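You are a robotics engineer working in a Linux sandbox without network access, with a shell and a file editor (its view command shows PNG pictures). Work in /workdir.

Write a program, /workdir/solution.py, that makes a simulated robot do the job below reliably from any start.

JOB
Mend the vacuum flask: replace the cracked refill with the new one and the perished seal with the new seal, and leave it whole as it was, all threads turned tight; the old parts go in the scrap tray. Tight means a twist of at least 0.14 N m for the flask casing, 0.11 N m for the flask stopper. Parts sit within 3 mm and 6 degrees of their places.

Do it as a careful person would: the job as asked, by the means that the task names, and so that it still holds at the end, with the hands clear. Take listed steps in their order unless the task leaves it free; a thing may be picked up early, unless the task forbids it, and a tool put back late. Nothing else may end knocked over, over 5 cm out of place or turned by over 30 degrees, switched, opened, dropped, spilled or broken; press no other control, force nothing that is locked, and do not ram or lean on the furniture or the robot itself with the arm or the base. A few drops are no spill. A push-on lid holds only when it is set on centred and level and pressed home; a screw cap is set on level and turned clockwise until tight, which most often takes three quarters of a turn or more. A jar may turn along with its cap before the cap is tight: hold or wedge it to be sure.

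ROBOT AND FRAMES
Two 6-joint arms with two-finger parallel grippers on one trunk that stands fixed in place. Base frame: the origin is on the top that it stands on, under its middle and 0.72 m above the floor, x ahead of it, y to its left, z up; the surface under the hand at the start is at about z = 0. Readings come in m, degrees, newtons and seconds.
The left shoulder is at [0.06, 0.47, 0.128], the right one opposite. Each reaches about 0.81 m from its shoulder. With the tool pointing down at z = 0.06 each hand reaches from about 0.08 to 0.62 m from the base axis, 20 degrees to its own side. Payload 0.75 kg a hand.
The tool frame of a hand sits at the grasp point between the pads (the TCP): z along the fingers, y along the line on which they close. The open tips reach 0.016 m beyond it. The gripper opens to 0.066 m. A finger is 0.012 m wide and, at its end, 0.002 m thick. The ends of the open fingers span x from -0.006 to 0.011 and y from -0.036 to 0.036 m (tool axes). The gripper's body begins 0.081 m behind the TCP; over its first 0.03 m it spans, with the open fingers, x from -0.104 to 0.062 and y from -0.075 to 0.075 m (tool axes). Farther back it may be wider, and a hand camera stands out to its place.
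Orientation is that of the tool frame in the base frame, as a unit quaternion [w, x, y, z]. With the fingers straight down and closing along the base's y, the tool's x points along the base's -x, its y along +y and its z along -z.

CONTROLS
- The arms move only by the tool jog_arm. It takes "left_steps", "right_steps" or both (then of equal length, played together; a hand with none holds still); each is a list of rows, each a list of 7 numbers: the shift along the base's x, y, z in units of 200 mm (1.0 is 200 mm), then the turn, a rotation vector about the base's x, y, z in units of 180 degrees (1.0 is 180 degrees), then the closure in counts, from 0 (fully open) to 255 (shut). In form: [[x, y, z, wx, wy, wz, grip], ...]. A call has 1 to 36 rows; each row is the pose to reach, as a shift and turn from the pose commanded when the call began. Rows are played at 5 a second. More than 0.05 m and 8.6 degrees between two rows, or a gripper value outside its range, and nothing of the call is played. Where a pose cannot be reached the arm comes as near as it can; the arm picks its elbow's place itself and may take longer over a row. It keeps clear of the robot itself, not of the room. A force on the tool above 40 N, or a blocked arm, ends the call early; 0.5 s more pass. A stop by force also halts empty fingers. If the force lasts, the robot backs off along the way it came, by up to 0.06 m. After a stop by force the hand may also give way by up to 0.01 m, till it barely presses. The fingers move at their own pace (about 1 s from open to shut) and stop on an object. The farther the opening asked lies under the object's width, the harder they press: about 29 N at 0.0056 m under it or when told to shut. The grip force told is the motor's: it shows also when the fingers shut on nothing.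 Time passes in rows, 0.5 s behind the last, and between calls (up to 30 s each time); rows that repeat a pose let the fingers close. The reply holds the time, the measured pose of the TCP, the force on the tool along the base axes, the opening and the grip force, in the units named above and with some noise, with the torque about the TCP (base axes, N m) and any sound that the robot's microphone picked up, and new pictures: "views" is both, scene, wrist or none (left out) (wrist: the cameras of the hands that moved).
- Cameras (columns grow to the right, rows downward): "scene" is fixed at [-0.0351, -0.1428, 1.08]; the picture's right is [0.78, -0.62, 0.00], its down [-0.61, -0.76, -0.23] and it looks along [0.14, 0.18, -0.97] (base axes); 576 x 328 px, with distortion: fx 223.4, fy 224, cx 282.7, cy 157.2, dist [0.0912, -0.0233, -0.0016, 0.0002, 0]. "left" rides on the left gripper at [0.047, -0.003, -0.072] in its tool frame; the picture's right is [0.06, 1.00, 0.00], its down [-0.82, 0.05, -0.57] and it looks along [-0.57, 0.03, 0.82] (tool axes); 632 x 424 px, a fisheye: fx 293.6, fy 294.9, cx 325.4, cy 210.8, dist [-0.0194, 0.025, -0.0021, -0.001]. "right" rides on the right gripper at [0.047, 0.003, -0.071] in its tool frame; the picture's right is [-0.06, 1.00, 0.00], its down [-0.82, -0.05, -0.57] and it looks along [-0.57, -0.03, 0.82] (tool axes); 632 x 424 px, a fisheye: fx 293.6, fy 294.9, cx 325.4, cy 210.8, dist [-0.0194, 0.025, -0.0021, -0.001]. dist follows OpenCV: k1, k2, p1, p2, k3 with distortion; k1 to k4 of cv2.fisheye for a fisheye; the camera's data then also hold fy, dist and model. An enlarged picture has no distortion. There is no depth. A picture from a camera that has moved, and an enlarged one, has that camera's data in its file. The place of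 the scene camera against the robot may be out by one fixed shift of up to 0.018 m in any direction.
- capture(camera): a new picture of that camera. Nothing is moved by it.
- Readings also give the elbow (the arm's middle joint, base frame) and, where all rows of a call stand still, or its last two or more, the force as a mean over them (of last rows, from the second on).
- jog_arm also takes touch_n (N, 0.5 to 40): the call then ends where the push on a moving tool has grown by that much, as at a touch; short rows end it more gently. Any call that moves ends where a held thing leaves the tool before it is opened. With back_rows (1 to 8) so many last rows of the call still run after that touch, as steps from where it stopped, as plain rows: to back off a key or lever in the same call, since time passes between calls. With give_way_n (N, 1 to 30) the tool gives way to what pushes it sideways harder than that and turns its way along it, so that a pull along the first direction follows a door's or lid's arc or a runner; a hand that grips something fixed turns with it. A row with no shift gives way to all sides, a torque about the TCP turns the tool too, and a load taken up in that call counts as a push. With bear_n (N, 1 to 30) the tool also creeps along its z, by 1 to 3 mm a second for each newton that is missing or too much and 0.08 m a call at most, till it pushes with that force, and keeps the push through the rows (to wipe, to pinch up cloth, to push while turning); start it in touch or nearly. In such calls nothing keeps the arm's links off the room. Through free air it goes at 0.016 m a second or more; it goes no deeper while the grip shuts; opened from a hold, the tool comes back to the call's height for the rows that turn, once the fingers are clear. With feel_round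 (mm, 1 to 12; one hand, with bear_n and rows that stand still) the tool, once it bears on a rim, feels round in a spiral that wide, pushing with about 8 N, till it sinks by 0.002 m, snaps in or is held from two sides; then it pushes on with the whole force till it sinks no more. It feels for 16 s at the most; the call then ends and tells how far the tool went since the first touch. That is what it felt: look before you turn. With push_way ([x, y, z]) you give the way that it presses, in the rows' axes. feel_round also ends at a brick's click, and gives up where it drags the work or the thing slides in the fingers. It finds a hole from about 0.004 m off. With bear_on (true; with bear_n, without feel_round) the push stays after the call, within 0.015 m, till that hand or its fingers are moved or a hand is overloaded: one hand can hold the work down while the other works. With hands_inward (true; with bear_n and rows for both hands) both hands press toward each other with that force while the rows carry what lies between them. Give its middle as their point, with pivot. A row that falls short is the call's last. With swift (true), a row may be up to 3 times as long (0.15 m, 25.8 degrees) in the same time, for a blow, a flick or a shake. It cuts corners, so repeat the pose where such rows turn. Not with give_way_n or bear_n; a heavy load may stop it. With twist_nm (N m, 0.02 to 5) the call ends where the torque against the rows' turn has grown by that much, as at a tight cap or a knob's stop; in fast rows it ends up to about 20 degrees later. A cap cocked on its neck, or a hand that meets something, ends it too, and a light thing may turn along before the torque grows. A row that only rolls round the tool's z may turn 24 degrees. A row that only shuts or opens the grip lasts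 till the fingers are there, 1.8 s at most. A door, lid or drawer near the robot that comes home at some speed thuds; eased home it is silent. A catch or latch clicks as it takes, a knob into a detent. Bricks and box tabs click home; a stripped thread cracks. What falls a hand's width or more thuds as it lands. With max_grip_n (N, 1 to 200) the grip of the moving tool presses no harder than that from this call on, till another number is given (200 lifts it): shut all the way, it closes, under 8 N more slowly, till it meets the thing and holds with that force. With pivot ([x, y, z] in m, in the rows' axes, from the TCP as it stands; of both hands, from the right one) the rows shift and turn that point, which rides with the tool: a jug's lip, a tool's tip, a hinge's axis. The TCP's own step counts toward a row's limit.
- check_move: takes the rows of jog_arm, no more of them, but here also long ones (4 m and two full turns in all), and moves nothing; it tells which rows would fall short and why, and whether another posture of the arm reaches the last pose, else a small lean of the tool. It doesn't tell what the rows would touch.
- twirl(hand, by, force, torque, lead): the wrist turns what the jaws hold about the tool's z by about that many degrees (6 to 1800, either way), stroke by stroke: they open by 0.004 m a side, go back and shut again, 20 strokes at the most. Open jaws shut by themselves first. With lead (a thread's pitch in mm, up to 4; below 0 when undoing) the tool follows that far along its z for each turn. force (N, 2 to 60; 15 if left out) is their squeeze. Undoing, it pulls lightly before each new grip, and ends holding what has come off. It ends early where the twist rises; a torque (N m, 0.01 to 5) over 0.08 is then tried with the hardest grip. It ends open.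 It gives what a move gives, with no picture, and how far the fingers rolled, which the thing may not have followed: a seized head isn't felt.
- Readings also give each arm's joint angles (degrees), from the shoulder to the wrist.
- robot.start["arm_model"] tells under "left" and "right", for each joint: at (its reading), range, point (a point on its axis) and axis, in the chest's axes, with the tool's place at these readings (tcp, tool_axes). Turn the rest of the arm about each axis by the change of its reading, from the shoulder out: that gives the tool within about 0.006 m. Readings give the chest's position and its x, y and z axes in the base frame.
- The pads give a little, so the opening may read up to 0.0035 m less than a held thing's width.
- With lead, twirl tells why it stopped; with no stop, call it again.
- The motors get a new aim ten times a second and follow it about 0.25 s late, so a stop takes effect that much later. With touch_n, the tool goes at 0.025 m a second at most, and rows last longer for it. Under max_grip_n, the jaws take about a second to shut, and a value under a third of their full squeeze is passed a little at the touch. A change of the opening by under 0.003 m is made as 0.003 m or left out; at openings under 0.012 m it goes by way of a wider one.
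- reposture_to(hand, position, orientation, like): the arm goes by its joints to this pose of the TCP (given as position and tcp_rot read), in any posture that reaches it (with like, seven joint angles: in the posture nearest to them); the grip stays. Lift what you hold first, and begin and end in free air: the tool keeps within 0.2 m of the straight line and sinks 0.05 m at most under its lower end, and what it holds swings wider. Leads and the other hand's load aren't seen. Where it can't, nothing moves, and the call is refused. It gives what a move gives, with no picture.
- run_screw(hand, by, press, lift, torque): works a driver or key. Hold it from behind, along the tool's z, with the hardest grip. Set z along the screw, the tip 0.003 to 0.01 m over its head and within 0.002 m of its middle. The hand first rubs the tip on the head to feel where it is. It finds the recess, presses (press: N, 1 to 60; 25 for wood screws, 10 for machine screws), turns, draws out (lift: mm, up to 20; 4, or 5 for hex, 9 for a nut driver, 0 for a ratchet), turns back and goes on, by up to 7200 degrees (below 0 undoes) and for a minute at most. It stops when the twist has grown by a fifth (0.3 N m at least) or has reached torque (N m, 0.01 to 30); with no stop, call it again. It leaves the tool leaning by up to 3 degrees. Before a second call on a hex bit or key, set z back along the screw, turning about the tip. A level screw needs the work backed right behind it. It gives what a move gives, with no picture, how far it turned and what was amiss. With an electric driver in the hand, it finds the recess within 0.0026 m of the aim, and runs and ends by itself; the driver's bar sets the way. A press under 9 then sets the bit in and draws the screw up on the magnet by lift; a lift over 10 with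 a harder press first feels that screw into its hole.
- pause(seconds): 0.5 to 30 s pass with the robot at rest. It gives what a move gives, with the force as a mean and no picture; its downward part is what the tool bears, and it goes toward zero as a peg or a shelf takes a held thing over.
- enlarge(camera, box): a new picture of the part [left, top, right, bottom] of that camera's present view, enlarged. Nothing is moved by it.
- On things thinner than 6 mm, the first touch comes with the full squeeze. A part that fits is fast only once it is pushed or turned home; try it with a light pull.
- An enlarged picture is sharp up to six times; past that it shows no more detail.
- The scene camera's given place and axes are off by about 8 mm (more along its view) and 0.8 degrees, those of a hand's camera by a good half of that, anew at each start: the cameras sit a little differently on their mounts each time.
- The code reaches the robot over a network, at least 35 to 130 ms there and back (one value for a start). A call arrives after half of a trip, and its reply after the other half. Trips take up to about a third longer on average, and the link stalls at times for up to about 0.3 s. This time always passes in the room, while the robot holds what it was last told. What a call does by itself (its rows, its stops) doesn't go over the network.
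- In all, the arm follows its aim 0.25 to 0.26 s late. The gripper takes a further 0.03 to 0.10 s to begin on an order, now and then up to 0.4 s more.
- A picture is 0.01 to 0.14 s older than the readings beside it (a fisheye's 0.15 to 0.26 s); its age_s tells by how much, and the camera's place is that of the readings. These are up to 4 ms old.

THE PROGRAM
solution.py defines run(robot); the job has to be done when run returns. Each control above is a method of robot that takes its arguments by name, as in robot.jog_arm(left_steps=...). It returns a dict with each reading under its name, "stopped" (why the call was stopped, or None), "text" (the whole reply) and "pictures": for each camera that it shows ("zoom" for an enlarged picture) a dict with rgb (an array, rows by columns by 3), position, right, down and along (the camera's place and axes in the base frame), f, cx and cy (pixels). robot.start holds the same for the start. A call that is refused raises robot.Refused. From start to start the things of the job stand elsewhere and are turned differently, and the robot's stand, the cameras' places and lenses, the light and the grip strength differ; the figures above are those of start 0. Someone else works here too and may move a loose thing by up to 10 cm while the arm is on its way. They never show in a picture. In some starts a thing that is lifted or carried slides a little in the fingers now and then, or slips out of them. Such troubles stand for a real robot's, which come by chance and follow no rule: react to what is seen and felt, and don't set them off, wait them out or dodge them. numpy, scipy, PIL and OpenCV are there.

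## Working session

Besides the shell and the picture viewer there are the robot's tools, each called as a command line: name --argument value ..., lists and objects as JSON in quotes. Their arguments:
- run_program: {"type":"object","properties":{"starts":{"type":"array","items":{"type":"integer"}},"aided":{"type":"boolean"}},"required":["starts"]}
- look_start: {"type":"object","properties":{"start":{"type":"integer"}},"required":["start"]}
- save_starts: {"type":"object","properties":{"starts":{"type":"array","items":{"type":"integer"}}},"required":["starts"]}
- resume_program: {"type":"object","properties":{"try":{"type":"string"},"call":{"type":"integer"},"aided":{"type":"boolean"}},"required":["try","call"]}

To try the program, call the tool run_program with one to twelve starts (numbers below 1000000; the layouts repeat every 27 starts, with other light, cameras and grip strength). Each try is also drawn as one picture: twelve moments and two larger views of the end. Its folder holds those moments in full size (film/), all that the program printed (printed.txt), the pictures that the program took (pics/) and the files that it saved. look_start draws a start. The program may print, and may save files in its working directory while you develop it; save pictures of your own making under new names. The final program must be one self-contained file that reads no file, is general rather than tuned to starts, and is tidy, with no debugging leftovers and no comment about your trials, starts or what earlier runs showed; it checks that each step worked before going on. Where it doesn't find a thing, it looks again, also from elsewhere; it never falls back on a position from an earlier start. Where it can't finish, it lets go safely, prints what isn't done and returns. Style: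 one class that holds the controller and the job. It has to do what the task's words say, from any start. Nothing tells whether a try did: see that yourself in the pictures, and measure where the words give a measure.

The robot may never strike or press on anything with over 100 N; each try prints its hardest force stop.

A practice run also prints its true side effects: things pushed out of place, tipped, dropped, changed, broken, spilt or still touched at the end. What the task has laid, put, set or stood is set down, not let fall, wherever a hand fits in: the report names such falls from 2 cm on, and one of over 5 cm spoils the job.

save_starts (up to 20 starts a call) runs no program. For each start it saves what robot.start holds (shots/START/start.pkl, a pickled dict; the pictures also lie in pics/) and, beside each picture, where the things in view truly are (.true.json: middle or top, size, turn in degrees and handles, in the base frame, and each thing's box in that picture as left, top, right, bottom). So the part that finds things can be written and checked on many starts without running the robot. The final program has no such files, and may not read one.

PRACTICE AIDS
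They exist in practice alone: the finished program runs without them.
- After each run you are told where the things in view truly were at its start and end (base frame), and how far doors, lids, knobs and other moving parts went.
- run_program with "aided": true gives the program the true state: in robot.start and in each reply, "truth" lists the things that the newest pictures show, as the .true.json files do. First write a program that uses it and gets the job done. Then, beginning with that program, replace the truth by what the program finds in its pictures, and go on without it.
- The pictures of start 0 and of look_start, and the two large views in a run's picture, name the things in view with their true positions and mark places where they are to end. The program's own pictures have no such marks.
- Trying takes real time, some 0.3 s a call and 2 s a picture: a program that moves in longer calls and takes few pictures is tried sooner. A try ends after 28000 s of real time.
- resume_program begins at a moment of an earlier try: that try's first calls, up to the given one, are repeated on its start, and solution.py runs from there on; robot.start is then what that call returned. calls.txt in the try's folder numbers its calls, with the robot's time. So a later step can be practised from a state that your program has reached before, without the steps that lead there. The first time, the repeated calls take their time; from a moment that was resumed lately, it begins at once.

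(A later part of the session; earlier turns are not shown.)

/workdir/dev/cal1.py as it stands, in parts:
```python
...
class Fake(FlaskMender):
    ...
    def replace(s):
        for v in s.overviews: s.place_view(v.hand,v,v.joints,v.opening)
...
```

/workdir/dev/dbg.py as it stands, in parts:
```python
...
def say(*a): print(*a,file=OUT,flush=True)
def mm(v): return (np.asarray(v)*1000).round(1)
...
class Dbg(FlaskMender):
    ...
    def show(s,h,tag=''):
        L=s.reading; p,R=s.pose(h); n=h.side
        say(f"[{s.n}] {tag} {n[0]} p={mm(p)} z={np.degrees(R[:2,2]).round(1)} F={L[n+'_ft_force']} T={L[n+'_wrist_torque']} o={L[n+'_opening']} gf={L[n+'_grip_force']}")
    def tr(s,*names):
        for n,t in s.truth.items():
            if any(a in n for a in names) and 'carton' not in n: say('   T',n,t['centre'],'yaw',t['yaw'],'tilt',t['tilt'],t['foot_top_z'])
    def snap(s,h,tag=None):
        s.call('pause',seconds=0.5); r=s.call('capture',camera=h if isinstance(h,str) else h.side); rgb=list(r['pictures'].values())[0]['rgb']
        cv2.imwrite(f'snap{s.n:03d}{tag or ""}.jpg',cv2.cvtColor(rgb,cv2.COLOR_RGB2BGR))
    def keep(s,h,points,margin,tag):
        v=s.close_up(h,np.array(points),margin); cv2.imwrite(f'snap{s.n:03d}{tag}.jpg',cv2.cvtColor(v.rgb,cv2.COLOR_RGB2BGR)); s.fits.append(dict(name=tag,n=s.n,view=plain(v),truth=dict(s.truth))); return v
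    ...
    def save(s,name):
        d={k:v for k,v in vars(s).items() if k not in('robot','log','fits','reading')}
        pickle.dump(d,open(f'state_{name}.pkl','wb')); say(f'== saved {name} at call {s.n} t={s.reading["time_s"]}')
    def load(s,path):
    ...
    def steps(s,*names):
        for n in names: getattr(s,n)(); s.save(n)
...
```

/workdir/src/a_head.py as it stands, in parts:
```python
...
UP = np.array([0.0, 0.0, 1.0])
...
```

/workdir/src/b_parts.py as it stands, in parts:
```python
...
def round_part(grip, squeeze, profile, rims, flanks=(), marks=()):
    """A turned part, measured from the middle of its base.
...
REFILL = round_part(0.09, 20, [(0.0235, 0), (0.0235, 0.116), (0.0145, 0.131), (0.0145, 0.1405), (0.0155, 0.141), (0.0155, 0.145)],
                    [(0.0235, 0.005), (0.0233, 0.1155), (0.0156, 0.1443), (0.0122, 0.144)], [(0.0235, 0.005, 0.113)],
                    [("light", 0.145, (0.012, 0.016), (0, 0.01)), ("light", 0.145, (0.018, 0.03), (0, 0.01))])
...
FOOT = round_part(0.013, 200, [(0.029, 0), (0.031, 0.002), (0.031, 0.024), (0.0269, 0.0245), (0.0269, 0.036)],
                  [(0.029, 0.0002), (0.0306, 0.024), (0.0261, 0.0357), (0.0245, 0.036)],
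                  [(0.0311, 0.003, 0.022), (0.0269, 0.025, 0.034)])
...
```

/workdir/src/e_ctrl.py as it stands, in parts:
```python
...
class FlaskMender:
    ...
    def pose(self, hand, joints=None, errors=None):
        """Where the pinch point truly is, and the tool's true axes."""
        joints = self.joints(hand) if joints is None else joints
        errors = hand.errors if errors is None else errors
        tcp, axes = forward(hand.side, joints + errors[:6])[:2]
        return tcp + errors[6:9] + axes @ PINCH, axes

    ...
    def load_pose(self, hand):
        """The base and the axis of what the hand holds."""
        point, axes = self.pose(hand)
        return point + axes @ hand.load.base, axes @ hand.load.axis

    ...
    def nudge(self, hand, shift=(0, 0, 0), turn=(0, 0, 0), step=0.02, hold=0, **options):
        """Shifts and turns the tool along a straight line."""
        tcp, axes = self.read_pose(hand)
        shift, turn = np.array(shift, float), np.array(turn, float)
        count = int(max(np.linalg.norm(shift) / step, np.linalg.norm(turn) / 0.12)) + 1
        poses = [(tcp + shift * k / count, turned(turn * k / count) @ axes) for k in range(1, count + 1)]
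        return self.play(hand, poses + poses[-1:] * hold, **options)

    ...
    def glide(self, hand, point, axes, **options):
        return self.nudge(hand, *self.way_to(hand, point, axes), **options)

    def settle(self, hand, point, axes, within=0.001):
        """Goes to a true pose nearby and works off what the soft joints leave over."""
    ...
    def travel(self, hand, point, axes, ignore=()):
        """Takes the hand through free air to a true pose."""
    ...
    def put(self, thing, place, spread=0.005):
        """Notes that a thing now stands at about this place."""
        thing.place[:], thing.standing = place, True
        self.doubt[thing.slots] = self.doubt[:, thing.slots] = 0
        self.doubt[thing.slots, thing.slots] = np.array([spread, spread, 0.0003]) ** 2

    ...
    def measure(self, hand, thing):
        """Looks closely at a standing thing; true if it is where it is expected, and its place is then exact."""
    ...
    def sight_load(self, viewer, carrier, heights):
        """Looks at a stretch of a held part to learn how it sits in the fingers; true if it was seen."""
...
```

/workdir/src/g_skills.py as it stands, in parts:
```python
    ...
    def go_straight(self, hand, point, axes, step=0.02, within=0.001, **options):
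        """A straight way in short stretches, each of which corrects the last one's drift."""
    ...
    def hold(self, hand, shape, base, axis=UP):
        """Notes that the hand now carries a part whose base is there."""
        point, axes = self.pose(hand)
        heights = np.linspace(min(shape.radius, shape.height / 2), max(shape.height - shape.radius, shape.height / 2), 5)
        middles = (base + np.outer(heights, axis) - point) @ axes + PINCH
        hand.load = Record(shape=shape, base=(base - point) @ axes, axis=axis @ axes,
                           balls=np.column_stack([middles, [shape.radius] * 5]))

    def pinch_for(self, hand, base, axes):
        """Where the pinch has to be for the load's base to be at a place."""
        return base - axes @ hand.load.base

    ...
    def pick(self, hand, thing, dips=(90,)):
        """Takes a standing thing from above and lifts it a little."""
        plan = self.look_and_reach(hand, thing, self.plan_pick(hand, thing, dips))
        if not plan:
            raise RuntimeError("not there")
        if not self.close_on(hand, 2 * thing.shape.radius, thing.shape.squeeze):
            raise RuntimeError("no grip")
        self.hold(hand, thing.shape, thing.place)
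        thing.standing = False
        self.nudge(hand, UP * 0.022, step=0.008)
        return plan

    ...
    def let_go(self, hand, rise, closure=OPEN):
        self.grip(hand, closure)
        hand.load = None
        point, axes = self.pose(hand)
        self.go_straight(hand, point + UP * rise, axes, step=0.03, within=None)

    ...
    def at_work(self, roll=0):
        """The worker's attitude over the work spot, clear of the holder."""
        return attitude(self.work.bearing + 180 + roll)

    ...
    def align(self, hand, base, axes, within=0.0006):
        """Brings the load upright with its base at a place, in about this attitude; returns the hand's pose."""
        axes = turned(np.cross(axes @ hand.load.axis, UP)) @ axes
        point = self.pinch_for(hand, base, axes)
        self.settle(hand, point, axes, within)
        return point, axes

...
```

```bash
cd /workdir && cat dev/dbg.py dev/m.sh dev/x6.py dev/det.py dev/lg.py dev/pics.sh dev/st.py dev/plan.py; ls; ls runs 2>/dev/null | tail -5
```

```text
import pickle, os, time, traceback
np.set_printoptions(precision=4, suppress=True, linewidth=200)
OUT=open('out.txt','w')
def say(*a): print(*a,file=OUT,flush=True)
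def mm(v): return (np.asarray(v)*1000).round(1)
TN={'flask':'flask foot','casing':'flask casing','new refill':'new refill','new seal':'new seal','old seal':'perished seal','foot':'flask foot','old refill':'cracked refill'}
class Dbg(FlaskMender):
    def __init__(s,robot):
        s.n=0; s.k=0; s.truth={}; s.log=[]; s.fits=[]; s.quiet=False
        if 'left' not in (robot.start.get('pictures') or {}) or 'right' not in robot.start['pictures']: robot.start['pictures']=pickle.load(open('/workdir/shots/0/start.pkl','rb'))['pictures']
        super().__init__(robot); s.note(robot.start)
    def note(s,r):
        for t in r.get('truth') or []:
            if 'centre' in t: s.truth[t['name']]=t
    def call(s,control,**kw):
        s.n+=1
        try: r=super().call(control,**kw)
        except s.robot.Refused as e: say(f'   !! [{s.n}] REFUSED',control,str(e)[:300]); raise
        s.note(r); s.log.append((s.n,control,kw,{k:v for k,v in r.items() if k not in('pictures','text','truth')}))
        odd=[x[:170] for x in r['text'].split('\n') if not x.startswith(('left_','right_','chest','time_s','left joints','right joints','truth','stops so far')) and 'times; it has' not in x and x.strip() and x!='taken']
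        if odd: say(f'   !! [{s.n}]',control,odd)
        return r
    def show(s,h,tag=''):
        L=s.reading; p,R=s.pose(h); n=h.side
        say(f"[{s.n}] {tag} {n[0]} p={mm(p)} z={np.degrees(R[:2,2]).round(1)} F={L[n+'_ft_force']} T={L[n+'_wrist_torque']} o={L[n+'_opening']} gf={L[n+'_grip_force']}")
    def tr(s,*names):
        for n,t in s.truth.items():
            if any(a in n for a in names) and 'carton' not in n: say('   T',n,t['centre'],'yaw',t['yaw'],'tilt',t['tilt'],t['foot_top_z'])
    def snap(s,h,tag=None):
        s.call('pause',seconds=0.5); r=s.call('capture',camera=h if isinstance(h,str) else h.side); rgb=list(r['pictures'].values())[0]['rgb']
        cv2.imwrite(f'snap{s.n:03d}{tag or ""}.jpg',cv2.cvtColor(rgb,cv2.COLOR_RGB2BGR))
    def keep(s,h,points,margin,tag):
        v=s.close_up(h,np.array(points),margin); cv2.imwrite(f'snap{s.n:03d}{tag}.jpg',cv2.cvtColor(v.rgb,cv2.COLOR_RGB2BGR)); s.fits.append(dict(name=tag,n=s.n,view=plain(v),truth=dict(s.truth))); return v
    def plan_route(s,hand,goal,ignore=()):
        c,g=super().plan_route(hand,goal,ignore)
        if g<0.008: say(f'   [{s.n}] route {hand.side} gap {g*1000:.0f} to',mm(s.pose(hand,goal)[0]))
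        return c,g
    def travel(s,hand,point,axes,*a,**k):
        r=super().travel(hand,point,axes,*a,**k); d=np.degrees(s.joints(hand)-s.solve(hand,point,axes))
        if np.abs(d).max()>6: say(f'   [{s.n}] travel ended off',d.round(0),'at',np.degrees(s.joints(hand)).round(0))
        return r
    def casing_height(s):
        h=super().casing_height(); say(f'   [{s.n}] casing edge {h*1000:.1f}'); return h
    def debug_peak(s,*a): pass
    def debug_surprise(s,x):
        if x>12 and not s.quiet: say(f'      surprise {x:.0f}')
    def debug_fit(s,view,thing,found,shape=None):
        s.quiet=view.fisheye is not None
        if s.quiet: return
        s.k+=1; im=cv2.cvtColor(view.rgb,cv2.COLOR_RGB2BGR).copy(); shape=shape or thing.shape
        for p in project(view,outline(view,shape,found.base,found.axis)[0]): cv2.circle(im,(int(p[0]*8),int(p[1]*8)),9,(0,255,0),-1,cv2.LINE_AA,3)
        cv2.imwrite(f'fit{s.n:03d}.jpg',im); h=shape.height
        say(f'   [{s.n}] fit {view.hand.side[0]} {thing.name} {found.share:.2f} off',mm(found.base+found.axis*h-thing.place-UP*h),'tilt',np.degrees(found.axis[:2]).round(1))
        s.fits.append(dict(name=thing.name,n=s.n,view=plain(view),base=found.base,axis=found.axis,place=thing.place.copy(),truth=dict(s.truth)))
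    def debug_load(s,view,carrier,found):
        b,a=s.load_pose(carrier); shape=carrier.load.shape; im=cv2.cvtColor(view.rgb,cv2.COLOR_RGB2BGR).copy()
        for p in project(view,outline(view,shape,found.base,found.axis)[0]): cv2.circle(im,(int(p[0]*8),int(p[1]*8)),9,(0,255,0),-1,cv2.LINE_AA,3)
        cv2.imwrite(f'fit{s.n:03d}.jpg',im)
        say(f'   [{s.n}] load {view.hand.side[0]} sees {carrier.side[0]} {found.share:.2f} base',mm(found.base),'off',mm(found.base-b),'tilt',np.degrees(found.axis[:2]).round(1),'was',np.degrees(a[:2]).round(1))
        s.fits.append(dict(name='load',n=s.n,view=plain(view),base=found.base,axis=found.axis,place=b,truth=dict(s.truth)))
    def traylook(s,h):
        s.call('pause',seconds=0.5); v=s.fresh_view(h,s.call('capture',camera=h.side)['pictures'][h.side]); s.fits.append(dict(name='tray',n=s.n,view=plain(v),truth=dict(s.truth)))
        cv2.imwrite(f'snap{s.n:03d}tray.jpg',cv2.cvtColor(v.rgb,cv2.COLOR_RGB2BGR)); say('   tray',s.tray,find_tray([v],s.off_table>0.05))
    def save(s,name):
        d={k:v for k,v in vars(s).items() if k not in('robot','log','fits','reading')}
        pickle.dump(d,open(f'state_{name}.pkl','wb')); say(f'== saved {name} at call {s.n} t={s.reading["time_s"]}')
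    def load(s,path):
        fresh={t.name:t.shape for t in s.things}; vars(s).update(pickle.load(open(path,'rb')))
        for h in s.hands: h.errors=s.belief[h.slots[0]:h.slots[-1]+1]
        for h in s.hands:
            if not isinstance(h.lens,dict): h.lens=dict(rgb=h.lens.rgb,f=h.lens.focal[0],fy=h.lens.focal[1],cx=h.lens.centre[0],cy=h.lens.centre[1],dist=h.lens.fisheye,model='fisheye')
            if h.load and not hasattr(h.load,'shape'): h.load.shape=FOOT
        for h in s.hands:
            if h.load: h.load.shape=[x for _,x in THINGS if x.height==h.load.shape.height][0]
        for v in s.overviews: v.load=getattr(v,'load',None)
        for t in s.things: t.place=s.belief[t.slots[0]:t.slots[-1]+1]; t.shape=fresh[t.name]
    def steps(s,*names):
        for n in names: getattr(s,n)(); s.save(n)
    def dump(s): pickle.dump(dict(log=s.log,fits=s.fits),open('log.pkl','wb'))
def plain(v): return {k:(x.side if k=='hand' else x) for k,x in vars(v).items()}
def run(robot):
    s=Dbg(robot)
    try: main(s)
    except Exception: say(traceback.format_exc())
    s.dump()
#!/bin/bash
cd /workdir; cat src/*.py dev/dbg.py "$@" > solution.py; python3 -m pyflakes solution.py 2>/dev/null; python3 -c "import ast;ast.parse(open('/workdir/solution.py').read())"
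def main(s):
    s.load('/workdir/runs/027_start27/state_reach_old_seal.pkl')
    W,H=s.worker,s.holder
    s.settle(W,s.stack.place+UP*0.144,s.at_work())
    s.steps('pull_old_seal'); s.show(W); s.tr('perished','cracked','foot')
    s.steps('step_back','scrap_refill','hand_over_old_seal'); s.tr('perished','cracked','foot')
    s.steps('scrap_seal'); s.snap(H); s.tr('perished','cracked','foot')
    s.steps('regrip_foot','bring_refill'); s.keep(H,s.foot.place+np.outer([0.02,0.09],UP),0.035,'Hrefill'); s.keep(W,s.foot.place+np.outer([0.16,0.19],UP),0.03,'Wrefill'); s.tr('new refill','foot'); say(mm(s.foot.place),s.load_pose(W)); s.save('x')
from off import *
import time
class Fake(FlaskMender):
    def __init__(s,d,verbose=False):
        pic=dict(rgb=None,f=1,cx=0,cy=0); super().__init__(Record(start=dict(pictures=dict(left=pic,right=pic))))
        for h in s.hands: h.tips_seen=d['hands'][h.side][1]
        s.overviews=d['views']; s.verbose=verbose; s.notes=[]
        for v in s.overviews: v.hand=s.hands[v.hand=='right']; s.place_view(v.hand,v,v.joints,v.opening)
    def debug_fit(s,view,thing,found): s.notes.append(f"{[v is view for v in s.overviews].index(True)}:{found.share:.2f}")
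    def debug_surprise(s,x): s.notes[-1]+=f"/{x:.0f}"
    def debug_peak(s,thing,place,h): s.notes.append(f"\n    {thing.name} {mm(place[:2])} {h:.2f}")
def drawmap(s,d):
    im=np.zeros(MAP_SHAPE+(3,),np.uint8); im[s.off_table>0]=(90,60,30); im[s.bare]=(230,170,100); im[s.clutter==0]=(0,0,200)
    im[np.abs(gap_to_tray(s.tray,map_points()))<0.002]=(255,255,255)
    for t in s.things:
        if t.standing: cv2.circle(im,tuple(int(a) for a in ((t.place[:2]-MAP_CORNER)/MAP_CELL)[::-1]),int(t.shape.radius/MAP_CELL),(255,255,255),1)
    for nme,t in d['truth'].items():
        c=np.array(t['centre']); R=about(2,np.radians(t['yaw']))[:2,:2]; sz=np.array(t['size'][:2])/2
        P=(c[:2]+np.array([[1,1],[1,-1],[-1,-1],[-1,1]])*sz@R.T-MAP_CORNER)/MAP_CELL
        cv2.polylines(im,[P[:,::-1].astype(np.int32)],True,(0,200,0),1)
    return im[::-1,::-1].copy()
def one(f):
    d=load(f)
    if '319' in f:
        import json; j=json.load(open(f[:-10]+'pics/001_zoom.json')); j['rgb']=bgr(cv2.imread(f[:-10]+'pics/001_zoom.png')); v=make_view(j); v.eye,v.axes=CAMERA_AT['left'],CAMERA_AXES['left']
        tips,sh=find_fingertips(v,0.066); print(mm((tips-v.eye)@v.axes),sh); d['hands']['left']=(0,(tips-v.eye)@v.axes)
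    s=Fake(d); t=time.time(); s.take_stock(); T=d['truth']
    e=lambda th,n: mm(th.place[:2]-T[n]['centre'][:2]) if th.standing else 'NONE'
    txt=f"{f.split('/')[-2]} {time.time()-t:.0f}s flask {e(s.flask,'flask casing')} seal {e(s.seal,'new seal')} refill {e(s.refill,'new refill')} tray {mm(s.tray.place[:2]-T['scrap tray']['centre'][:2])} {(s.tray.bearing-T['scrap tray']['yaw'])%180-90} {s.tray.merit:.2f}"
    return txt,' '.join(s.notes),drawmap(s,d)
if __name__=='__main__':
    from multiprocessing import Pool
    cv2.setNumThreads(1)
    F=[f for f in SURV if len(sys.argv)<3 or any(f'start{a}/' in f for a in sys.argv[2:])]
    R=Pool(2).map(one,F)
    for a,b,_ in R: print(a,b if sys.argv[1]=='v' else '')
    mont([r[2] for r in R],4,'../v/a.png',0.7,labels=[f.split('/')[-2] for f in F])
import pickle,glob,sys,numpy as np
from scipy.spatial.transform import Rotation as R
L=pickle.load(open(glob.glob(f'/workdir/runs/{sys.argv[1]}*/log.pkl')[0],'rb'))['log']; a,b=map(int,sys.argv[2:4]); both=len(sys.argv)>4
for n,c,kw,r in L:
    if not a<=n<=b or c=='enlarge': continue
    side=[k[:-6] for k in kw if k.endswith('_steps')]
    if not side: print(n,c); continue
    s=side[0]; rows=kw[s+'_steps']
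    def st(s): return f"{s[0]} p{np.round(np.array(r[s+'_position'])*1000,1)} o{r[s+'_opening']} g{r[s+'_grip_force']} F{r[s+'_ft_force']} T{r[s+'_wrist_torque']}"
    print(n,len(rows),np.round(np.array(rows[-1][:3])*200,1),round(np.linalg.norm(rows[-1][3:6])*180,1),rows[-1][6],st(s),'|'+st('left' if s=='right' else 'right')[:26] if both else '',(r['stopped'] or '')[:50])
#!/bin/bash
# usage: pics.sh run cols scale [numbers...]
cd /workdir; python3 - "$@" <<'P'
import sys,glob,re
from mont import mont
run,cols,scale,*ns=sys.argv[1:]
fs=glob.glob(f'runs/{run}*/snap*.jpg')+glob.glob(f'runs/{run}*/fit*.jpg')
num=lambda f:int(re.search(r'(\d{3})',f.split('/')[-1]).group(1))
fs=sorted([f for f in fs if not ns or str(num(f)) in ns],key=num)
mont(fs,int(cols),'v/m.png',float(scale),[f.split('/')[-1] for f in fs])
P
from off import *
def state(path,call=None):
    d=pickle.load(open(path,'rb')); s=FlaskMender.__new__(FlaskMender); vars(s).update(d)
    for h in s.hands: h.errors=s.belief[h.slots[0]:h.slots[-1]+1]
    for t in s.things: t.place=s.belief[t.slots[0]:t.slots[-1]+1]
    import os
    s.reading={}
    for n,c,kw,r in pickle.load(open(os.path.dirname(path)+'/log.pkl','rb'))['log']:
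        if n<=s.n: s.reading.update(r)
    for k in('debug_fit','debug_surprise','debug_peak','debug_load'): setattr(s,k,lambda *a:None)
    return s
from off import *
import time
L=pickle.load(open('/workdir/layouts.pkl','rb'))
class P(FlaskMender):
    def __init__(s,T,move=None):
        pic=dict(rgb=None,f=1,cx=0,cy=0); super().__init__(Record(start=dict(pictures=dict(left=pic,right=pic))))
        s.T=T; pts=map_points(); lf=T['leaflet']; arr=1 if lf['centre'][0]>0 else 2
        tab=((pts[...,0]>-0.065)&(pts[...,0]<0.6) if arr==1 else (pts[...,0]<0.275)).astype(np.uint8)
        s.off_table=MAP_CELL*cv2.distanceTransform(tab,cv2.DIST_L2,5); unk=np.zeros(MAP_SHAPE,bool)
        for n,t in T.items():
            if n.startswith(('leaflet','mug','carton')):
                unk|=(np.abs((pts-t['centre'])@about(2,np.radians(t['yaw'])))[...,:2]<np.array(t['size'][:2])/2).all(-1)
        s.clutter=MAP_CELL*cv2.distanceTransform((~unk).astype(np.uint8),cv2.DIST_L2,5)
        t=T['scrap tray']; s.tray=Record(place=np.r_[t['centre'][:2],0],bearing=t['yaw']+90)
        for th,n in((s.flask,'flask foot'),(s.refill,'new refill'),(s.seal,'new seal')): s.put(th,np.r_[T[n]['centre'][:2],0])
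        s.holder,s.worker=s.hands if s.tray.place[1]>0 else s.hands[::-1]; s.q={}
        for h in s.hands: s.home(h)
    def home(s,h): m=1 if h.side=='left' else -1; s.q[h.side]=s.solve(h,np.array([0.22,0.4*m,SAFE_HEIGHT]),attitude(-90*m))
    def joints(s,h): return s.q[h.side]
def one(k):
    T=L[k%27]
    if 'scrap tray' not in T: return f'{k} no tray'
    if 'leaflet' not in T: T['leaflet']=dict(centre=[-0.3,-0.15,0],size=[0.42,0.19],yaw=90) if T['scrap tray']['centre'][1]<0 else dict(centre=[0.35,0.3,0],size=[0.42,0.19],yaw=90)
    s=P(T); t=time.time(); W,H=s.worker,s.holder; note=''
    if k>=27:
        rng=np.random.default_rng(k); th=[s.flask,s.refill,s.seal][rng.integers(3)]; sp=s.free_spots(th); d=np.linalg.norm(sp-th.place,axis=1); sp=sp[(d<0.1)&(d>0.05)]
        if len(sp): th.place[:]=sp[rng.integers(len(sp))]
    f0=s.flask.place.copy()
    pf=s.plan_pick(W,s.flask,ANY_DIP); w=s.choose_work_spot(); s.put(s.flask,w.spot)
    for th in (s.refill,s.seal):
        if s.waiting_risks(w)[th.name]>s.moving_risk(th):
            pk=s.plan_pick(W,th,ANY_DIP); pl=s.choose_spot(W,th,th.place.copy(),pk.dip,lambda:sum(s.waiting_risks(w).values())); th.place[:]=pl.spot; note+=f' MOVE {th.name[4:]} d{pk.dip} {pk.risk:.1f}/{pl.risk:.1f}'
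    _,p,a=s.poses_at_work(w.spot,w.bearing)[0]; s.q[H.side]=s.solve(H,p[0],a[0]); q=np.degrees(s.q[H.side]); hm=s.risk(H,p,a,ignore=[s.flask],others=[]).max()
    rate=lambda:sum(s.waiting_risks(w).values())
    park=s.choose_spot(W,s.casing,w.spot,90,rate,rate())
    s.put(s.casing,park.spot); s.home(H); nd=np.array(list(s.waiting_risks(w).values())).round(1)
    D=s.choose_spot(W,s.old_seal,np.array([w.spot[0],0,0]),90,lambda:s.plan_pick(H,s.old_seal,ANY_DIP).risk); s.put(s.old_seal,D.spot); ph=s.plan_pick(H,s.old_seal,ANY_DIP)
    return f"{k:2d} {W.side[0]} {time.time()-t:.0f}s d{pf.dip} {pf.risk:.1f} S{mm(w.spot[:2]).astype(int)} q{q[3:5].round()} {hm:.1f} wait {nd} P{np.linalg.norm(park.spot-w.spot)*1e3:.0f} D d{ph.dip} {D.risk:.1f}{note}"
if __name__=='__main__':
    from multiprocessing import Pool
    for r in Pool(2).map(one,range(int(sys.argv[1]),int(sys.argv[2]))):
        if 'no tray' not in r: print(r)
dev
layouts.pkl
look.sh
mont.py
out.txt
pics
runs
shots
solution.py
src
src_v1
start0
t1.py
t10.py
t2.py
t3.py
t4.py
t5.py
t6.py
t7.py
t8.py
t9.py
tools_sum.py
v
027_start27
028_start27
029_start27
030_start27
031_start27
```

```bash
cd /workdir/dev && cat off.py && sed -i 's/for v in s.overviews: v.hand=s.hands\[v.hand==.right.\]; s.place_view(v.hand,v,v.joints,v.opening)/for v in s.overviews: v.hand=s.hands[v.hand=="right"]; v.load=None; s.place_view(v)/' det.py && time python3 det.py q
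```

```text
import sys,glob,pickle
sys.path.insert(0,'/workdir')
src=''.join(open(f).read() for f in sorted(glob.glob('/workdir/src/*.py')))
exec(compile(src,'src','exec'))
from mont import mont
np.set_printoptions(precision=4, suppress=True, linewidth=200)
def mm(v): return (np.asarray(v)*1000).round(1)
SURV=sorted(glob.glob('/workdir/runs/02[01]_start*/survey.pkl'))
def load(f):
    d=pickle.load(open(f,'rb')); d['views']=[Record(**v) for v in d['views']]; return d
def bgr(a): return cv2.cvtColor(a,cv2.COLOR_RGB2BGR).copy()
020_start23 45s flask [2.7 1.2] seal [1.1 2. ] refill [2.6 1. ] tray [-5.5 -1. ] -2.0 0.22 
020_start4 53s flask [-10.    2.3] seal [-9.   3.5] refill [-7.2  5.9] tray [3.5 4. ] 1.0 0.28 
021_start113 52s flask [3.7 0.9] seal [1.  1.9] refill [3.2 2.4] tray [8. 4.] 3.0 0.22 
021_start144 50s flask [-9.4  1.2] seal [-5.4  1.4] refill [-7.7  6.1] tray [0. 1.] 1.0 0.27 
021_start174 52s flask [-3.5 -1.6] seal [ 0.8 -0.7] refill [ 0.2 -0.5] tray [10. -3.] 4.0 0.26 
021_start202 50s flask [-0.2  0.4] seal [-2.5  2.1] refill [-3.6  2.4] tray [ 7.5 -1.5] -3.0 0.35 
021_start230 49s flask [-0.4  1.8] seal [-1.7  3.7] refill [-0.3  4.6] tray [ 3.5 -8.5] 0.0 0.19 
021_start259 51s flask [ 2.6 -3.3] seal [-0.6 -1.2] refill [-1.6  1.3] tray [ 7.5 -2. ] 3.0 0.24 
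021_start27 54s flask [-3.   1.7] seal [-0.7 -1. ] refill [-0.1  3.8] tray [ 4.5 -5. ] -2.0 0.21 
021_start289 50s flask [8.9 0.8] seal [7.3 4.6] refill [7.9 8.3] tray [9.  5.5] 6.0 0.18 
021_start319 52s flask [-3.8  5.5] seal [-0.2  4.6] refill [-2.5  3.8] tray [1. 1.] 0.0 0.26 
021_start348 50s flask [ 1.5 -2.1] seal [ 0.2 -3. ] refill [ 0.2 -3.7] tray [-4.  -1.5] -4.0 0.17 
021_start55 26s flask [4.4 2.5] seal [3.6 0.4] refill [4.1 1.6] tray [8.  0.5] 4.0 0.24 
021_start83 25s flask [ 2.9 -4.1] seal [ 1.4 -1.8] refill [ 2.6 -3.2] tray [ 8.5 21. ] 1.0 0.18 
real	5m56.589s
user	11m8.611s
sys	0m14.868s
```

```bash
cd /workdir && cat runs/031_start27/out.txt | tail -60; ls runs/031_start27
```

```text
   !! [207] jog_arm ['stopped in row 2 (right hand): the held thing left the tool; the commanded pose is now the measured one']
[208]  r p=[ 236.8 -110.8  154.7] z=[-0.4 -1. ] F=[0.4, 0.4, -0.6] T=[0.01, 0.01, 0.02] o=0.0357 gf=0.3
   [214] load r sees r 0.81 base [ 235.3 -107.8  187.9] off [-1.5  0.5  4.5] tilt [8.7 2.8] was [-0.1 -0.4]
== saved pull_old_seal at call 214 t=309.4
[214]  r p=[ 236.5 -108.5  181.6] z=[-0.1  0.2] F=[0.0, -0.1, -3.2] T=[0.1, -0.05, -0.04] o=0.0357 gf=0.2
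   T flask foot [0.235, -0.115, 0.018] yaw -147.0 tilt 0 [0.0, 0.036]
   T cracked refill [0.235, -0.114, 0.085] yaw -151.0 tilt 0 [0.012, 0.157]
   T perished seal [0.235, -0.112, 0.194] yaw -149.0 tilt 10 [0.184, 0.204]
== saved step_back at call 215 t=313.2
   !! [227] jog_arm ["stopped in row 5 (left hand): the force on the tool changed by as much as was asked; the commanded pose now lies on the row's line, as far along as the tool got"]
== saved scrap_refill at call 231 t=340.3
[ 0.205 -0.035  0.   ] 6.778753720431241e-05
   !! [234] jog_arm ["stopped in row 3 (right hand): the force on the tool changed by as much as was asked; the commanded pose now lies on the row's line, as far along as the tool got"]
== saved hand_over_old_seal at call 238 t=356.2
   T flask foot [0.234, -0.112, 0.018] yaw -147.0 tilt 0 [0.0, 0.036]
   T cracked refill [0.143, 0.234, 0.027] yaw 62.0 tilt 90 [-0.001, 0.055]
   T perished seal [0.201, -0.041, 0.006] yaw -155.0 tilt 0 [0.0, 0.012]
   [242] fit l old seal 0.93 off [-4.2 -1.8 -2.3] tilt [ 0.6 -0.5]
   [250] fit l old seal 0.94 off [-0.1 -0.1 -0.3] tilt [ 0.2 -0.2]
[257] grip l p=[203.6 -38.2   1.6] z=[-0.   0.1] F=[-0.8, 1.1, 3.0] T=[0.01, -0.06, -0.01] o=0.0376 gf=1.1
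   !! [259] jog_arm ['heard: thud']
   [259] travel ended off [ 1.  2. -6. -2.  7.  2.] at [ 80.  -7. 117.   2.  72. 143.]
   !! [265] jog_arm ["stopped in row 5 (left hand): the force on the tool changed by as much as was asked; the commanded pose now lies on the row's line, as far along as the tool got"]
== saved scrap_seal at call 270 t=400.1
   T flask foot [0.234, -0.112, 0.018] yaw -147.0 tilt 0 [0.0, 0.036]
   T cracked refill [0.147, 0.232, 0.028] yaw 62.0 tilt 90 [0.0, 0.055]
   T perished seal [0.16, 0.034, 0.006] yaw -174.0 tilt 180 [0.0, 0.012]
   [277] fit l foot 0.91 off [-2.2  1.2  3.4] tilt [-0.1  0.1]
   [282] fit l foot 0.75 off [ 0.2  0.6 -0.3] tilt [ 0.2 -0.3]
[286] grip l p=[ 237.1 -113.1   12.9] z=[ 14.4 -47.3] F=[-0.1, 4.4, 2.5] T=[-0.15, -0.11, 0.0] o=0.0608 gf=33.0
   [288] fit l foot 0.76 off [0.3 0.1 0.1] tilt [0.5 0.8]
== saved regrip_foot at call 288 t=420.9
   [291] fit r new refill 0.54 off [0.1 1.4 2.8] tilt [-0.5 -1.7]
   [291] fit r new refill 0.53 off [0.  0.9 4.5] tilt [-0.8  0.3]
Traceback (most recent call last):
  File "solution.py", line 1338, in run
    try: main(s)
         ~~~~^^^
  File "solution.py", line 1348, in main
    s.steps('regrip_foot','bring_refill'); s.keep(H,s.foot.place+np.outer([0.02,0.09],UP),0.035,'Hrefill'); s.keep(W,s.foot.place+np.outer([0.16,0.19],UP),0.03,'Wrefill'); s.tr('new refill','foot'); say(mm(s.foot.place),s.load_pose(W)); s.save('x')
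    ~~~~~~~^^^^^^^^^^^^^^^^^^^^^^^^^^^^^^
  File "solution.py", line 1333, in steps
    for n in names: getattr(s,n)(); s.save(n)
                    ~~~~~~~~~~~~^^
  File "solution.py", line 1252, in bring_refill
    self.pick(hand, self.refill)
    ~~~~~~~~~^^^^^^^^^^^^^^^^^^^
  File "solution.py", line 1038, in pick
    raise RuntimeError("not there")
RuntimeError: not there

calls.txt
film
film.png
fit214.jpg
fit242.jpg
fit250.jpg
fit277.jpg
fit282.jpg
fit288.jpg
fit291.jpg
log.pkl
out.txt
pics
printed.txt
snap272.jpg
solution.py
state_hand_over_old_seal.pkl
state_pull_old_seal.pkl
state_regrip_foot.pkl
state_scrap_refill.pkl
state_scrap_seal.pkl
state_step_back.pkl
```

```bash
cd /workdir && python3 - <<'P'
import re
p='src/g_skills.py'; t=open(p).read()
t=t.replace("""        thing.standing = False
        self.nudge(hand, UP * 0.022, step=0.008)
        return plan""","""        thing.standing = False
        self.go_straight(hand, self.pose(hand)[0] + UP * 0.02, plan.axes, within=0.003)
        return plan""")
open(p,'w').write(t)
P
cat > dev/x6.py <<'P'
def main(s):
    s.load('/workdir/runs/031_start27/state_regrip_foot.pkl')
    W,H=s.worker,s.holder
    H.load=None; s.measure(H,s.foot); s.hold(H,FOOT,s.foot.place); keepload=H.load; H.load=None
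    s.steps('bring_refill'); s.tr('new refill','foot'); say(mm(s.foot.place),mm(s.load_pose(W)[0]),s.load_pose(W)[1])
    s.sight_load(H,W,[0,0.05]); s.align(W,s.foot.place+UP*0.042,s.at_work())
    s.sight_load(H,W,[0,0.05]); s.tr('new refill','foot'); p,a=s.align(W,s.foot.place+UP*0.040,s.at_work()); s.save('x'); s.show(W)
    for z in (0.034,0.028,0.022,0.016,0.012,0.009):
        r=s.glide(W,s.pinch_for(W,s.foot.place+UP*z,a),a,step=0.003,touch_n=6); s.show(W,f'z{z}'); say('    base',mm(s.load_pose(W)[0]))
        if r['stopped']: break
    s.keep(H,s.foot.place+np.outer([0.02,0.09],UP),0.035,'Hrefill'); s.tr('new refill','foot')
    s.let_go(W,0.085); s.put(s.stack,s.foot.place,0.001); s.save('inserted'); s.snap(W); s.tr('new refill','foot')
P
dev/m.sh dev/x6.py
```

```text
(no output)
```

resume_program --try "031_start27" --call 288 --aided true

```text
start 27: the program ran to its end; ended at 465 s after 45 calls; force stops 0; side effects: vac foot is still touched; picture: runs/032_start27/film.png
truly, at the start (base frame, m): flask foot middle [0.109, -0.063, 0.018], turned -128.0 degrees; new refill middle [0.13, -0.18, 0.073], turned 154.0 degrees; new seal middle [-0.007, -0.247, 0.006], turned 104.0 degrees; flask casing middle [0.109, -0.063, 0.103], turned -128.0 degrees; flask cup middle [0.109, -0.063, 0.179], turned -128.0 degrees; scrap tray top [0.128, 0.215, 0.004], turned -118.0 degrees; leaflet middle [0.479, 0.143, 0.133], turned -79.0 degrees; scrap tray middle [0.128, 0.215, 0.015], turned -118.0 degrees; mug middle [0.55, -0.37, 0.048], turned 110.0 degrees
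truly, at the end (base frame, m): flask foot middle [0.234, -0.113, 0.018], turned -147.0 degrees; new refill middle [0.234, -0.114, 0.085], turned -166.0 degrees; new seal middle [-0.007, -0.247, 0.006], turned 104.0 degrees; flask casing middle [0.271, -0.217, 0.079], turned -143.0 degrees; flask cup middle [0.271, -0.217, 0.155], turned -143.0 degrees; cracked refill middle [0.147, 0.232, 0.028], turned 62.0 degrees; perished seal middle [0.16, 0.034, 0.006], turned -174.0 degrees; scrap tray top [0.132, 0.213, 0.004], turned -118.0 degrees; scrap tray middle [0.132, 0.213, 0.015], turned -118.0 degrees; leaflet middle [0.479, 0.143, 0.133], turned -79.0 degrees; mug middle [0.55, -0.37, 0.048], turned 110.0 degrees
```

```bash
cd /workdir && cat runs/032_start27/out.txt; dev/pics.sh 032 4 0.5
```

```text
   [290] fit l foot 0.86 off [-0.3  0.2 -0.1] tilt [-0.4 -0. ]
   [293] fit r new refill 0.83 off [0.2 2.3 1. ] tilt [ 0.2 -0.2]
   [296] fit r new refill 0.79 off [ 0.3 -0.3  0.2] tilt [0.  0.1]
[301] grip r p=[ 132.7 -176.4   89. ] z=[0.2 0.1] F=[0.4, 1.3, 4.6] T=[-0.12, -0.09, 0.03] o=0.0458 gf=19.3
== saved bring_refill at call 311 t=446.8
   T flask foot [0.234, -0.113, 0.018] yaw -147.0 tilt 0 [0.0, 0.036]
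   T new refill [0.233, -0.112, 0.115] yaw -175.0 tilt 0 [0.042, 0.187]
[ 235.6 -108.1    0.1] [ 234.3 -109.4   42. ] [0.0039 0.0062 1.    ]
   [313] load l sees r 0.95 base [ 234.8 -109.7   41.5] off [ 0.6 -0.3 -0.5] tilt [-0.   0.4] was [0.2 0.4]
   [320] load l sees r 0.89 base [ 236.7 -109.1   42.6] off [ 0.6 -0.9  0.6] tilt [ 0.4 -0.4] was [0. 0.]
   T flask foot [0.234, -0.113, 0.018] yaw -147.0 tilt 0 [0.0, 0.036]
   T new refill [0.234, -0.111, 0.115] yaw -176.0 tilt 0 [0.042, 0.188]
== saved x at call 323 t=455.5
[323]  r p=[ 234.3 -105.7  129.5] z=[0.3 0. ] F=[-0.6, -1.7, 0.1] T=[-0.08, 0.11, -0.02] o=0.0458 gf=20.3
[324] z0.034 r p=[ 235.3 -104.2  126.1] z=[0.4 0.2] F=[0.4, 1.1, 2.0] T=[-0.09, 0.13, 0.01] o=0.0458 gf=19.2
    base [ 236.7 -105.6   37.3]
   !! [325] jog_arm ["stopped in row 3 (right hand): the force on the tool changed by as much as was asked; the commanded pose now lies on the row's line, as far along as the tool got"]
[325] z0.028 r p=[ 234.6 -105.9  125. ] z=[ 0.5 -0. ] F=[-1.8, -4.2, -2.8] T=[0.18, 0.0, -0.02] o=0.0458 gf=19.4
    base [ 236.2 -107.6   36.2]
   T flask foot [0.234, -0.113, 0.018] yaw -147.0 tilt 0 [0.0, 0.036]
   T new refill [0.233, -0.11, 0.109] yaw -175.0 tilt 1 [0.036, 0.182]
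== saved inserted at call 331 t=464.2
   T flask foot [0.234, -0.113, 0.018] yaw -147.0 tilt 0 [0.0, 0.036]
   T new refill [0.234, -0.114, 0.085] yaw -166.0 tilt 0 [0.012, 0.157]
```

View /workdir/v/m.png

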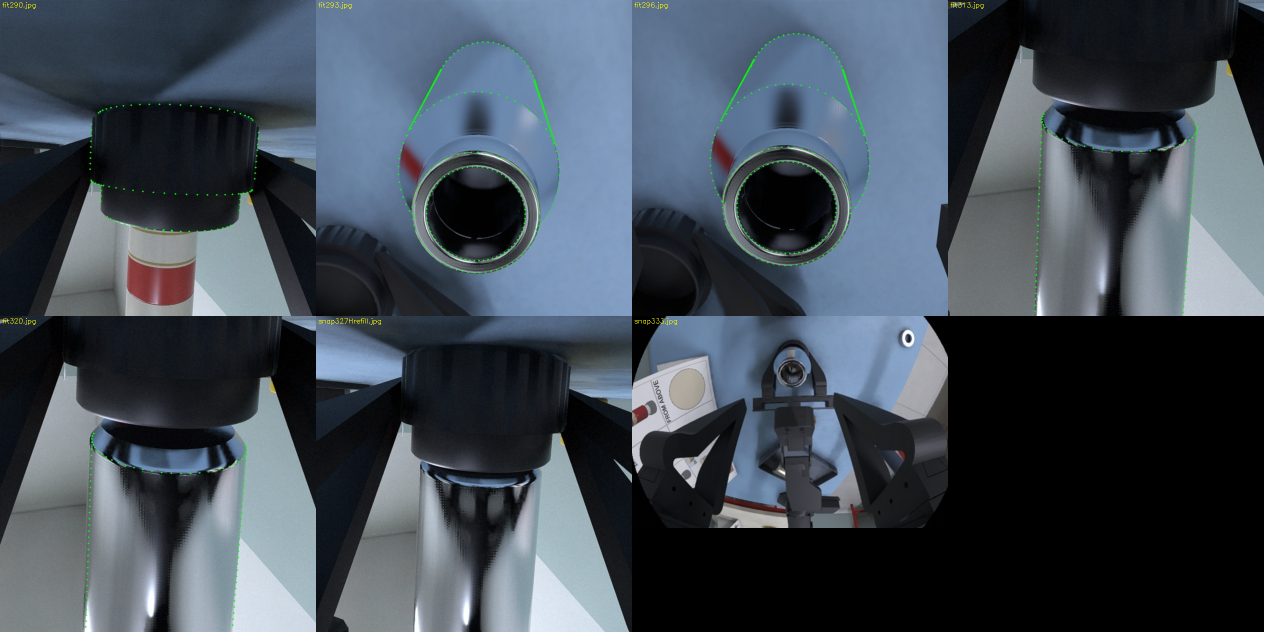

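```bash
cd /workdir && cat > dev/x6.py <<'P'
NECK = round_part(0.09, 20, [(r, z + 0.012) for r, z in REFILL.profile], [(r, z + 0.012) for r, z in REFILL.rims[1:]], [(0.0235, 0.04, 0.125)])
def main(s):
    s.load('/workdir/runs/032_start27/state_x.pkl')
    W,H=s.worker,s.holder
    s.show(W); s.show(H)
    r=s.nudge(W,hold=3,bear_n=8,feel_round=5); s.show(W,'felt'); s.show(H); say(r['text'][-600:]); say('    base',mm(s.load_pose(W)[0]))
    s.keep(H,s.foot.place+np.outer([0.0,0.07],UP),0.04,'Hin'); s.tr('new refill','foot')
    s.let_go(W,0.085); s.stack.shape=NECK; s.put(s.stack,s.foot.place,0.002); s.foot.standing=False
    s.keep(H,s.foot.place+np.outer([0.0,0.07],UP),0.04,'Hin'); s.tr('new refill','foot')
    s.measure(W,s.stack); s.settle(W,s.stack.place+UP*0.172,s.at_work()); s.measure(W,s.stack); say(mm(s.stack.place)); s.save('inserted')
    s.pick(W,s.seal); s.show(W); s.sight_load(W,W,[0,0.012]); s.tr('new seal')
    s.travel(W,s.pinch_for(W,s.stack.place+UP*0.175,s.at_work()),s.at_work())
    s.align(W,s.stack.place+UP*0.165,s.at_work()); s.save('x')
    s.keep(W,s.stack.place+np.outer([0.13,0.177],UP),0.03,'Wseal'); s.tr('new refill','new seal'); say(mm(s.load_pose(W)[0]))
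P
dev/m.sh dev/x6.py
```

```text
(no output)
```

resume_program --try "032_start27" --call 323 --aided true

```text
start 27: the program ran to its end; ended at 515 s after 39 calls; force stops 0; side effects: vac foot is still touched; vac seal is still touched; picture: runs/033_start27/film.png
truly, at the start (base frame, m): flask foot middle [0.109, -0.063, 0.018], turned -128.0 degrees; new refill middle [0.13, -0.18, 0.073], turned 154.0 degrees; new seal middle [-0.007, -0.247, 0.006], turned 104.0 degrees; flask casing middle [0.109, -0.063, 0.103], turned -128.0 degrees; flask cup middle [0.109, -0.063, 0.179], turned -128.0 degrees; scrap tray top [0.128, 0.215, 0.004], turned -118.0 degrees; leaflet middle [0.479, 0.143, 0.133], turned -79.0 degrees; scrap tray middle [0.128, 0.215, 0.015], turned -118.0 degrees; mug middle [0.55, -0.37, 0.048], turned 110.0 degrees
truly, at the end (base frame, m): flask foot middle [0.234, -0.114, 0.018], turned -147.0 degrees; new refill middle [0.243, -0.148, 0.088], turned -168.0 degrees; new seal middle [0.233, -0.113, 0.174], turned 104.0 degrees; flask casing middle [0.274, -0.223, 0.081], turned -143.0 degrees; flask cup middle [0.276, -0.229, 0.157], turned -143.0 degrees; cracked refill middle [0.147, 0.232, 0.028], turned 62.0 degrees; perished seal middle [0.16, 0.034, 0.006], turned -174.0 degrees; scrap tray top [0.132, 0.213, 0.004], turned -118.0 degrees; scrap tray middle [0.132, 0.213, 0.015], turned -118.0 degrees; leaflet middle [0.479, 0.143, 0.133], turned -79.0 degrees; mug middle [0.55, -0.37, 0.048], turned 110.0 degrees
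```

```bash
cd /workdir && cat runs/033_start27/out.txt; dev/pics.sh 033 4 0.5
```

```text
[323]  r p=[ 234.1 -105.6  129.6] z=[0.3 0. ] F=[-0.5, -3.0, -1.3] T=[-0.1, 0.1, 0.01] o=0.0458 gf=18.7
[323]  l p=[ 236.9 -114.2   13.3] z=[ 14.3 -47.3] F=[0.4, 0.4, 1.0] T=[0.0, -0.06, -0.02] o=0.0608 gf=33.0
   !! [324] jog_arm ['the right tool went since the first touch: [-0.0053, 0.0075, -0.0018]']
[324] felt r p=[229.9 -95.7 123. ] z=[0.9 1. ] F=[-3.1, -4.5, 10.6] T=[-0.13, 0.2, 0.05] o=0.0458 gf=19.9
[324]  l p=[ 236.9 -114.2   13.1] z=[ 14.3 -47.2] F=[0.3, 1.6, 2.8] T=[0.05, -0.06, -0.01] o=0.0608 gf=32.6
2, 0.3429]
right_position: [0.2246, -0.0991, 0.1398]
right_tcp_rot: [-0.001, 0.769, -0.638, -0.023]
right_ft_force: [-3.1, -4.5, 10.6]
right_mean force: [0.27, -0.4, 8.95]
right_wrist_torque: [-0.13, 0.2, 0.05]
right_opening: 0.0458
right_grip_force: 19.9
right_joint angles: [64.8, 10.3, 0.0, 93.9, 2.6, 75.1, -36.6]
right_elbow: [0.1079, -0.369, 0.4131]
right joints allow a turn about the tool's z of: [210.0, -130.0]
the right tool went since the first touch: [-0.0053, 0.0075, -0.0018]
chest position: [-0.0001, 0.0, 0.1279]
chest axes: [[1.0, 0.0, 0.0001], [0.0, 1.0, 0.0], [-0.0001, 0.0, 1.0]]
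    base [232.  -95.8  34.2]
   T flask foot [0.234, -0.113, 0.018] yaw -147.0 tilt 0 [0.0, 0.036]
   T new refill [0.229, -0.099, 0.109] yaw -174.0 tilt 1 [0.036, 0.182]
   T flask foot [0.234, -0.113, 0.018] yaw -147.0 tilt 0 [0.0, 0.036]
   T new refill [0.243, -0.148, 0.088] yaw -168.0 tilt 37 [0.015, 0.161]
   [334] fit r old refill 0.20 off [-2.3 -5.7 -1.4] tilt [0.5 1.2]
   [334] fit r old refill 0.25 off [3.8 9.4 4.4] tilt [-2.5 -0.9]
   [338] fit r old refill 0.31 off [-11.7  -1.7   1.1] tilt [ 0.4 -1. ]
   [338] fit r old refill 0.35 off [-13.2  -0.4  -1.8] tilt [-0.3 -0.3]
[ 235.6 -108.1    0.1]
== saved inserted at call 338 t=484.9
   [341] fit r new seal 0.85 off [-0.9  0.7 -0.3] tilt [ 0.1 -0.6]
   [344] fit r new seal 0.83 off [ 0.2  0.4 -0.5] tilt [-0.2  0.8]
[348] grip r p=[  -5.  -245.2    2.6] z=[-0.  -0.1] F=[-0.6, 0.6, 3.1] T=[-0.17, -0.01, -0.03] o=0.037 gf=0.3
[350]  r p=[  -4.6 -245.7   22. ] z=[ 0.1 -0.2] F=[-1.5, 0.4, -3.0] T=[0.12, 0.06, -0.03] o=0.0372 gf=1.2
   [352] load r sees r 0.56 base [  -4.9 -243.6   11.8] off [ 0.   2.3 -7.9] tilt [ 0.6 -1.5] was [-0. -0.]
   T new seal [-0.007, -0.247, 0.02] yaw 104.0 tilt 0 [0.014, 0.026]
   [352] route right gap 3 to [ 235.8 -110.   185.6]
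== saved x at call 360 t=514.2
   T new refill [0.243, -0.148, 0.088] yaw -168.0 tilt 37 [0.015, 0.161]
   T new seal [0.233, -0.113, 0.174] yaw 104.0 tilt 2 [0.167, 0.18]
[ 234.5 -108.4  165.7]
```

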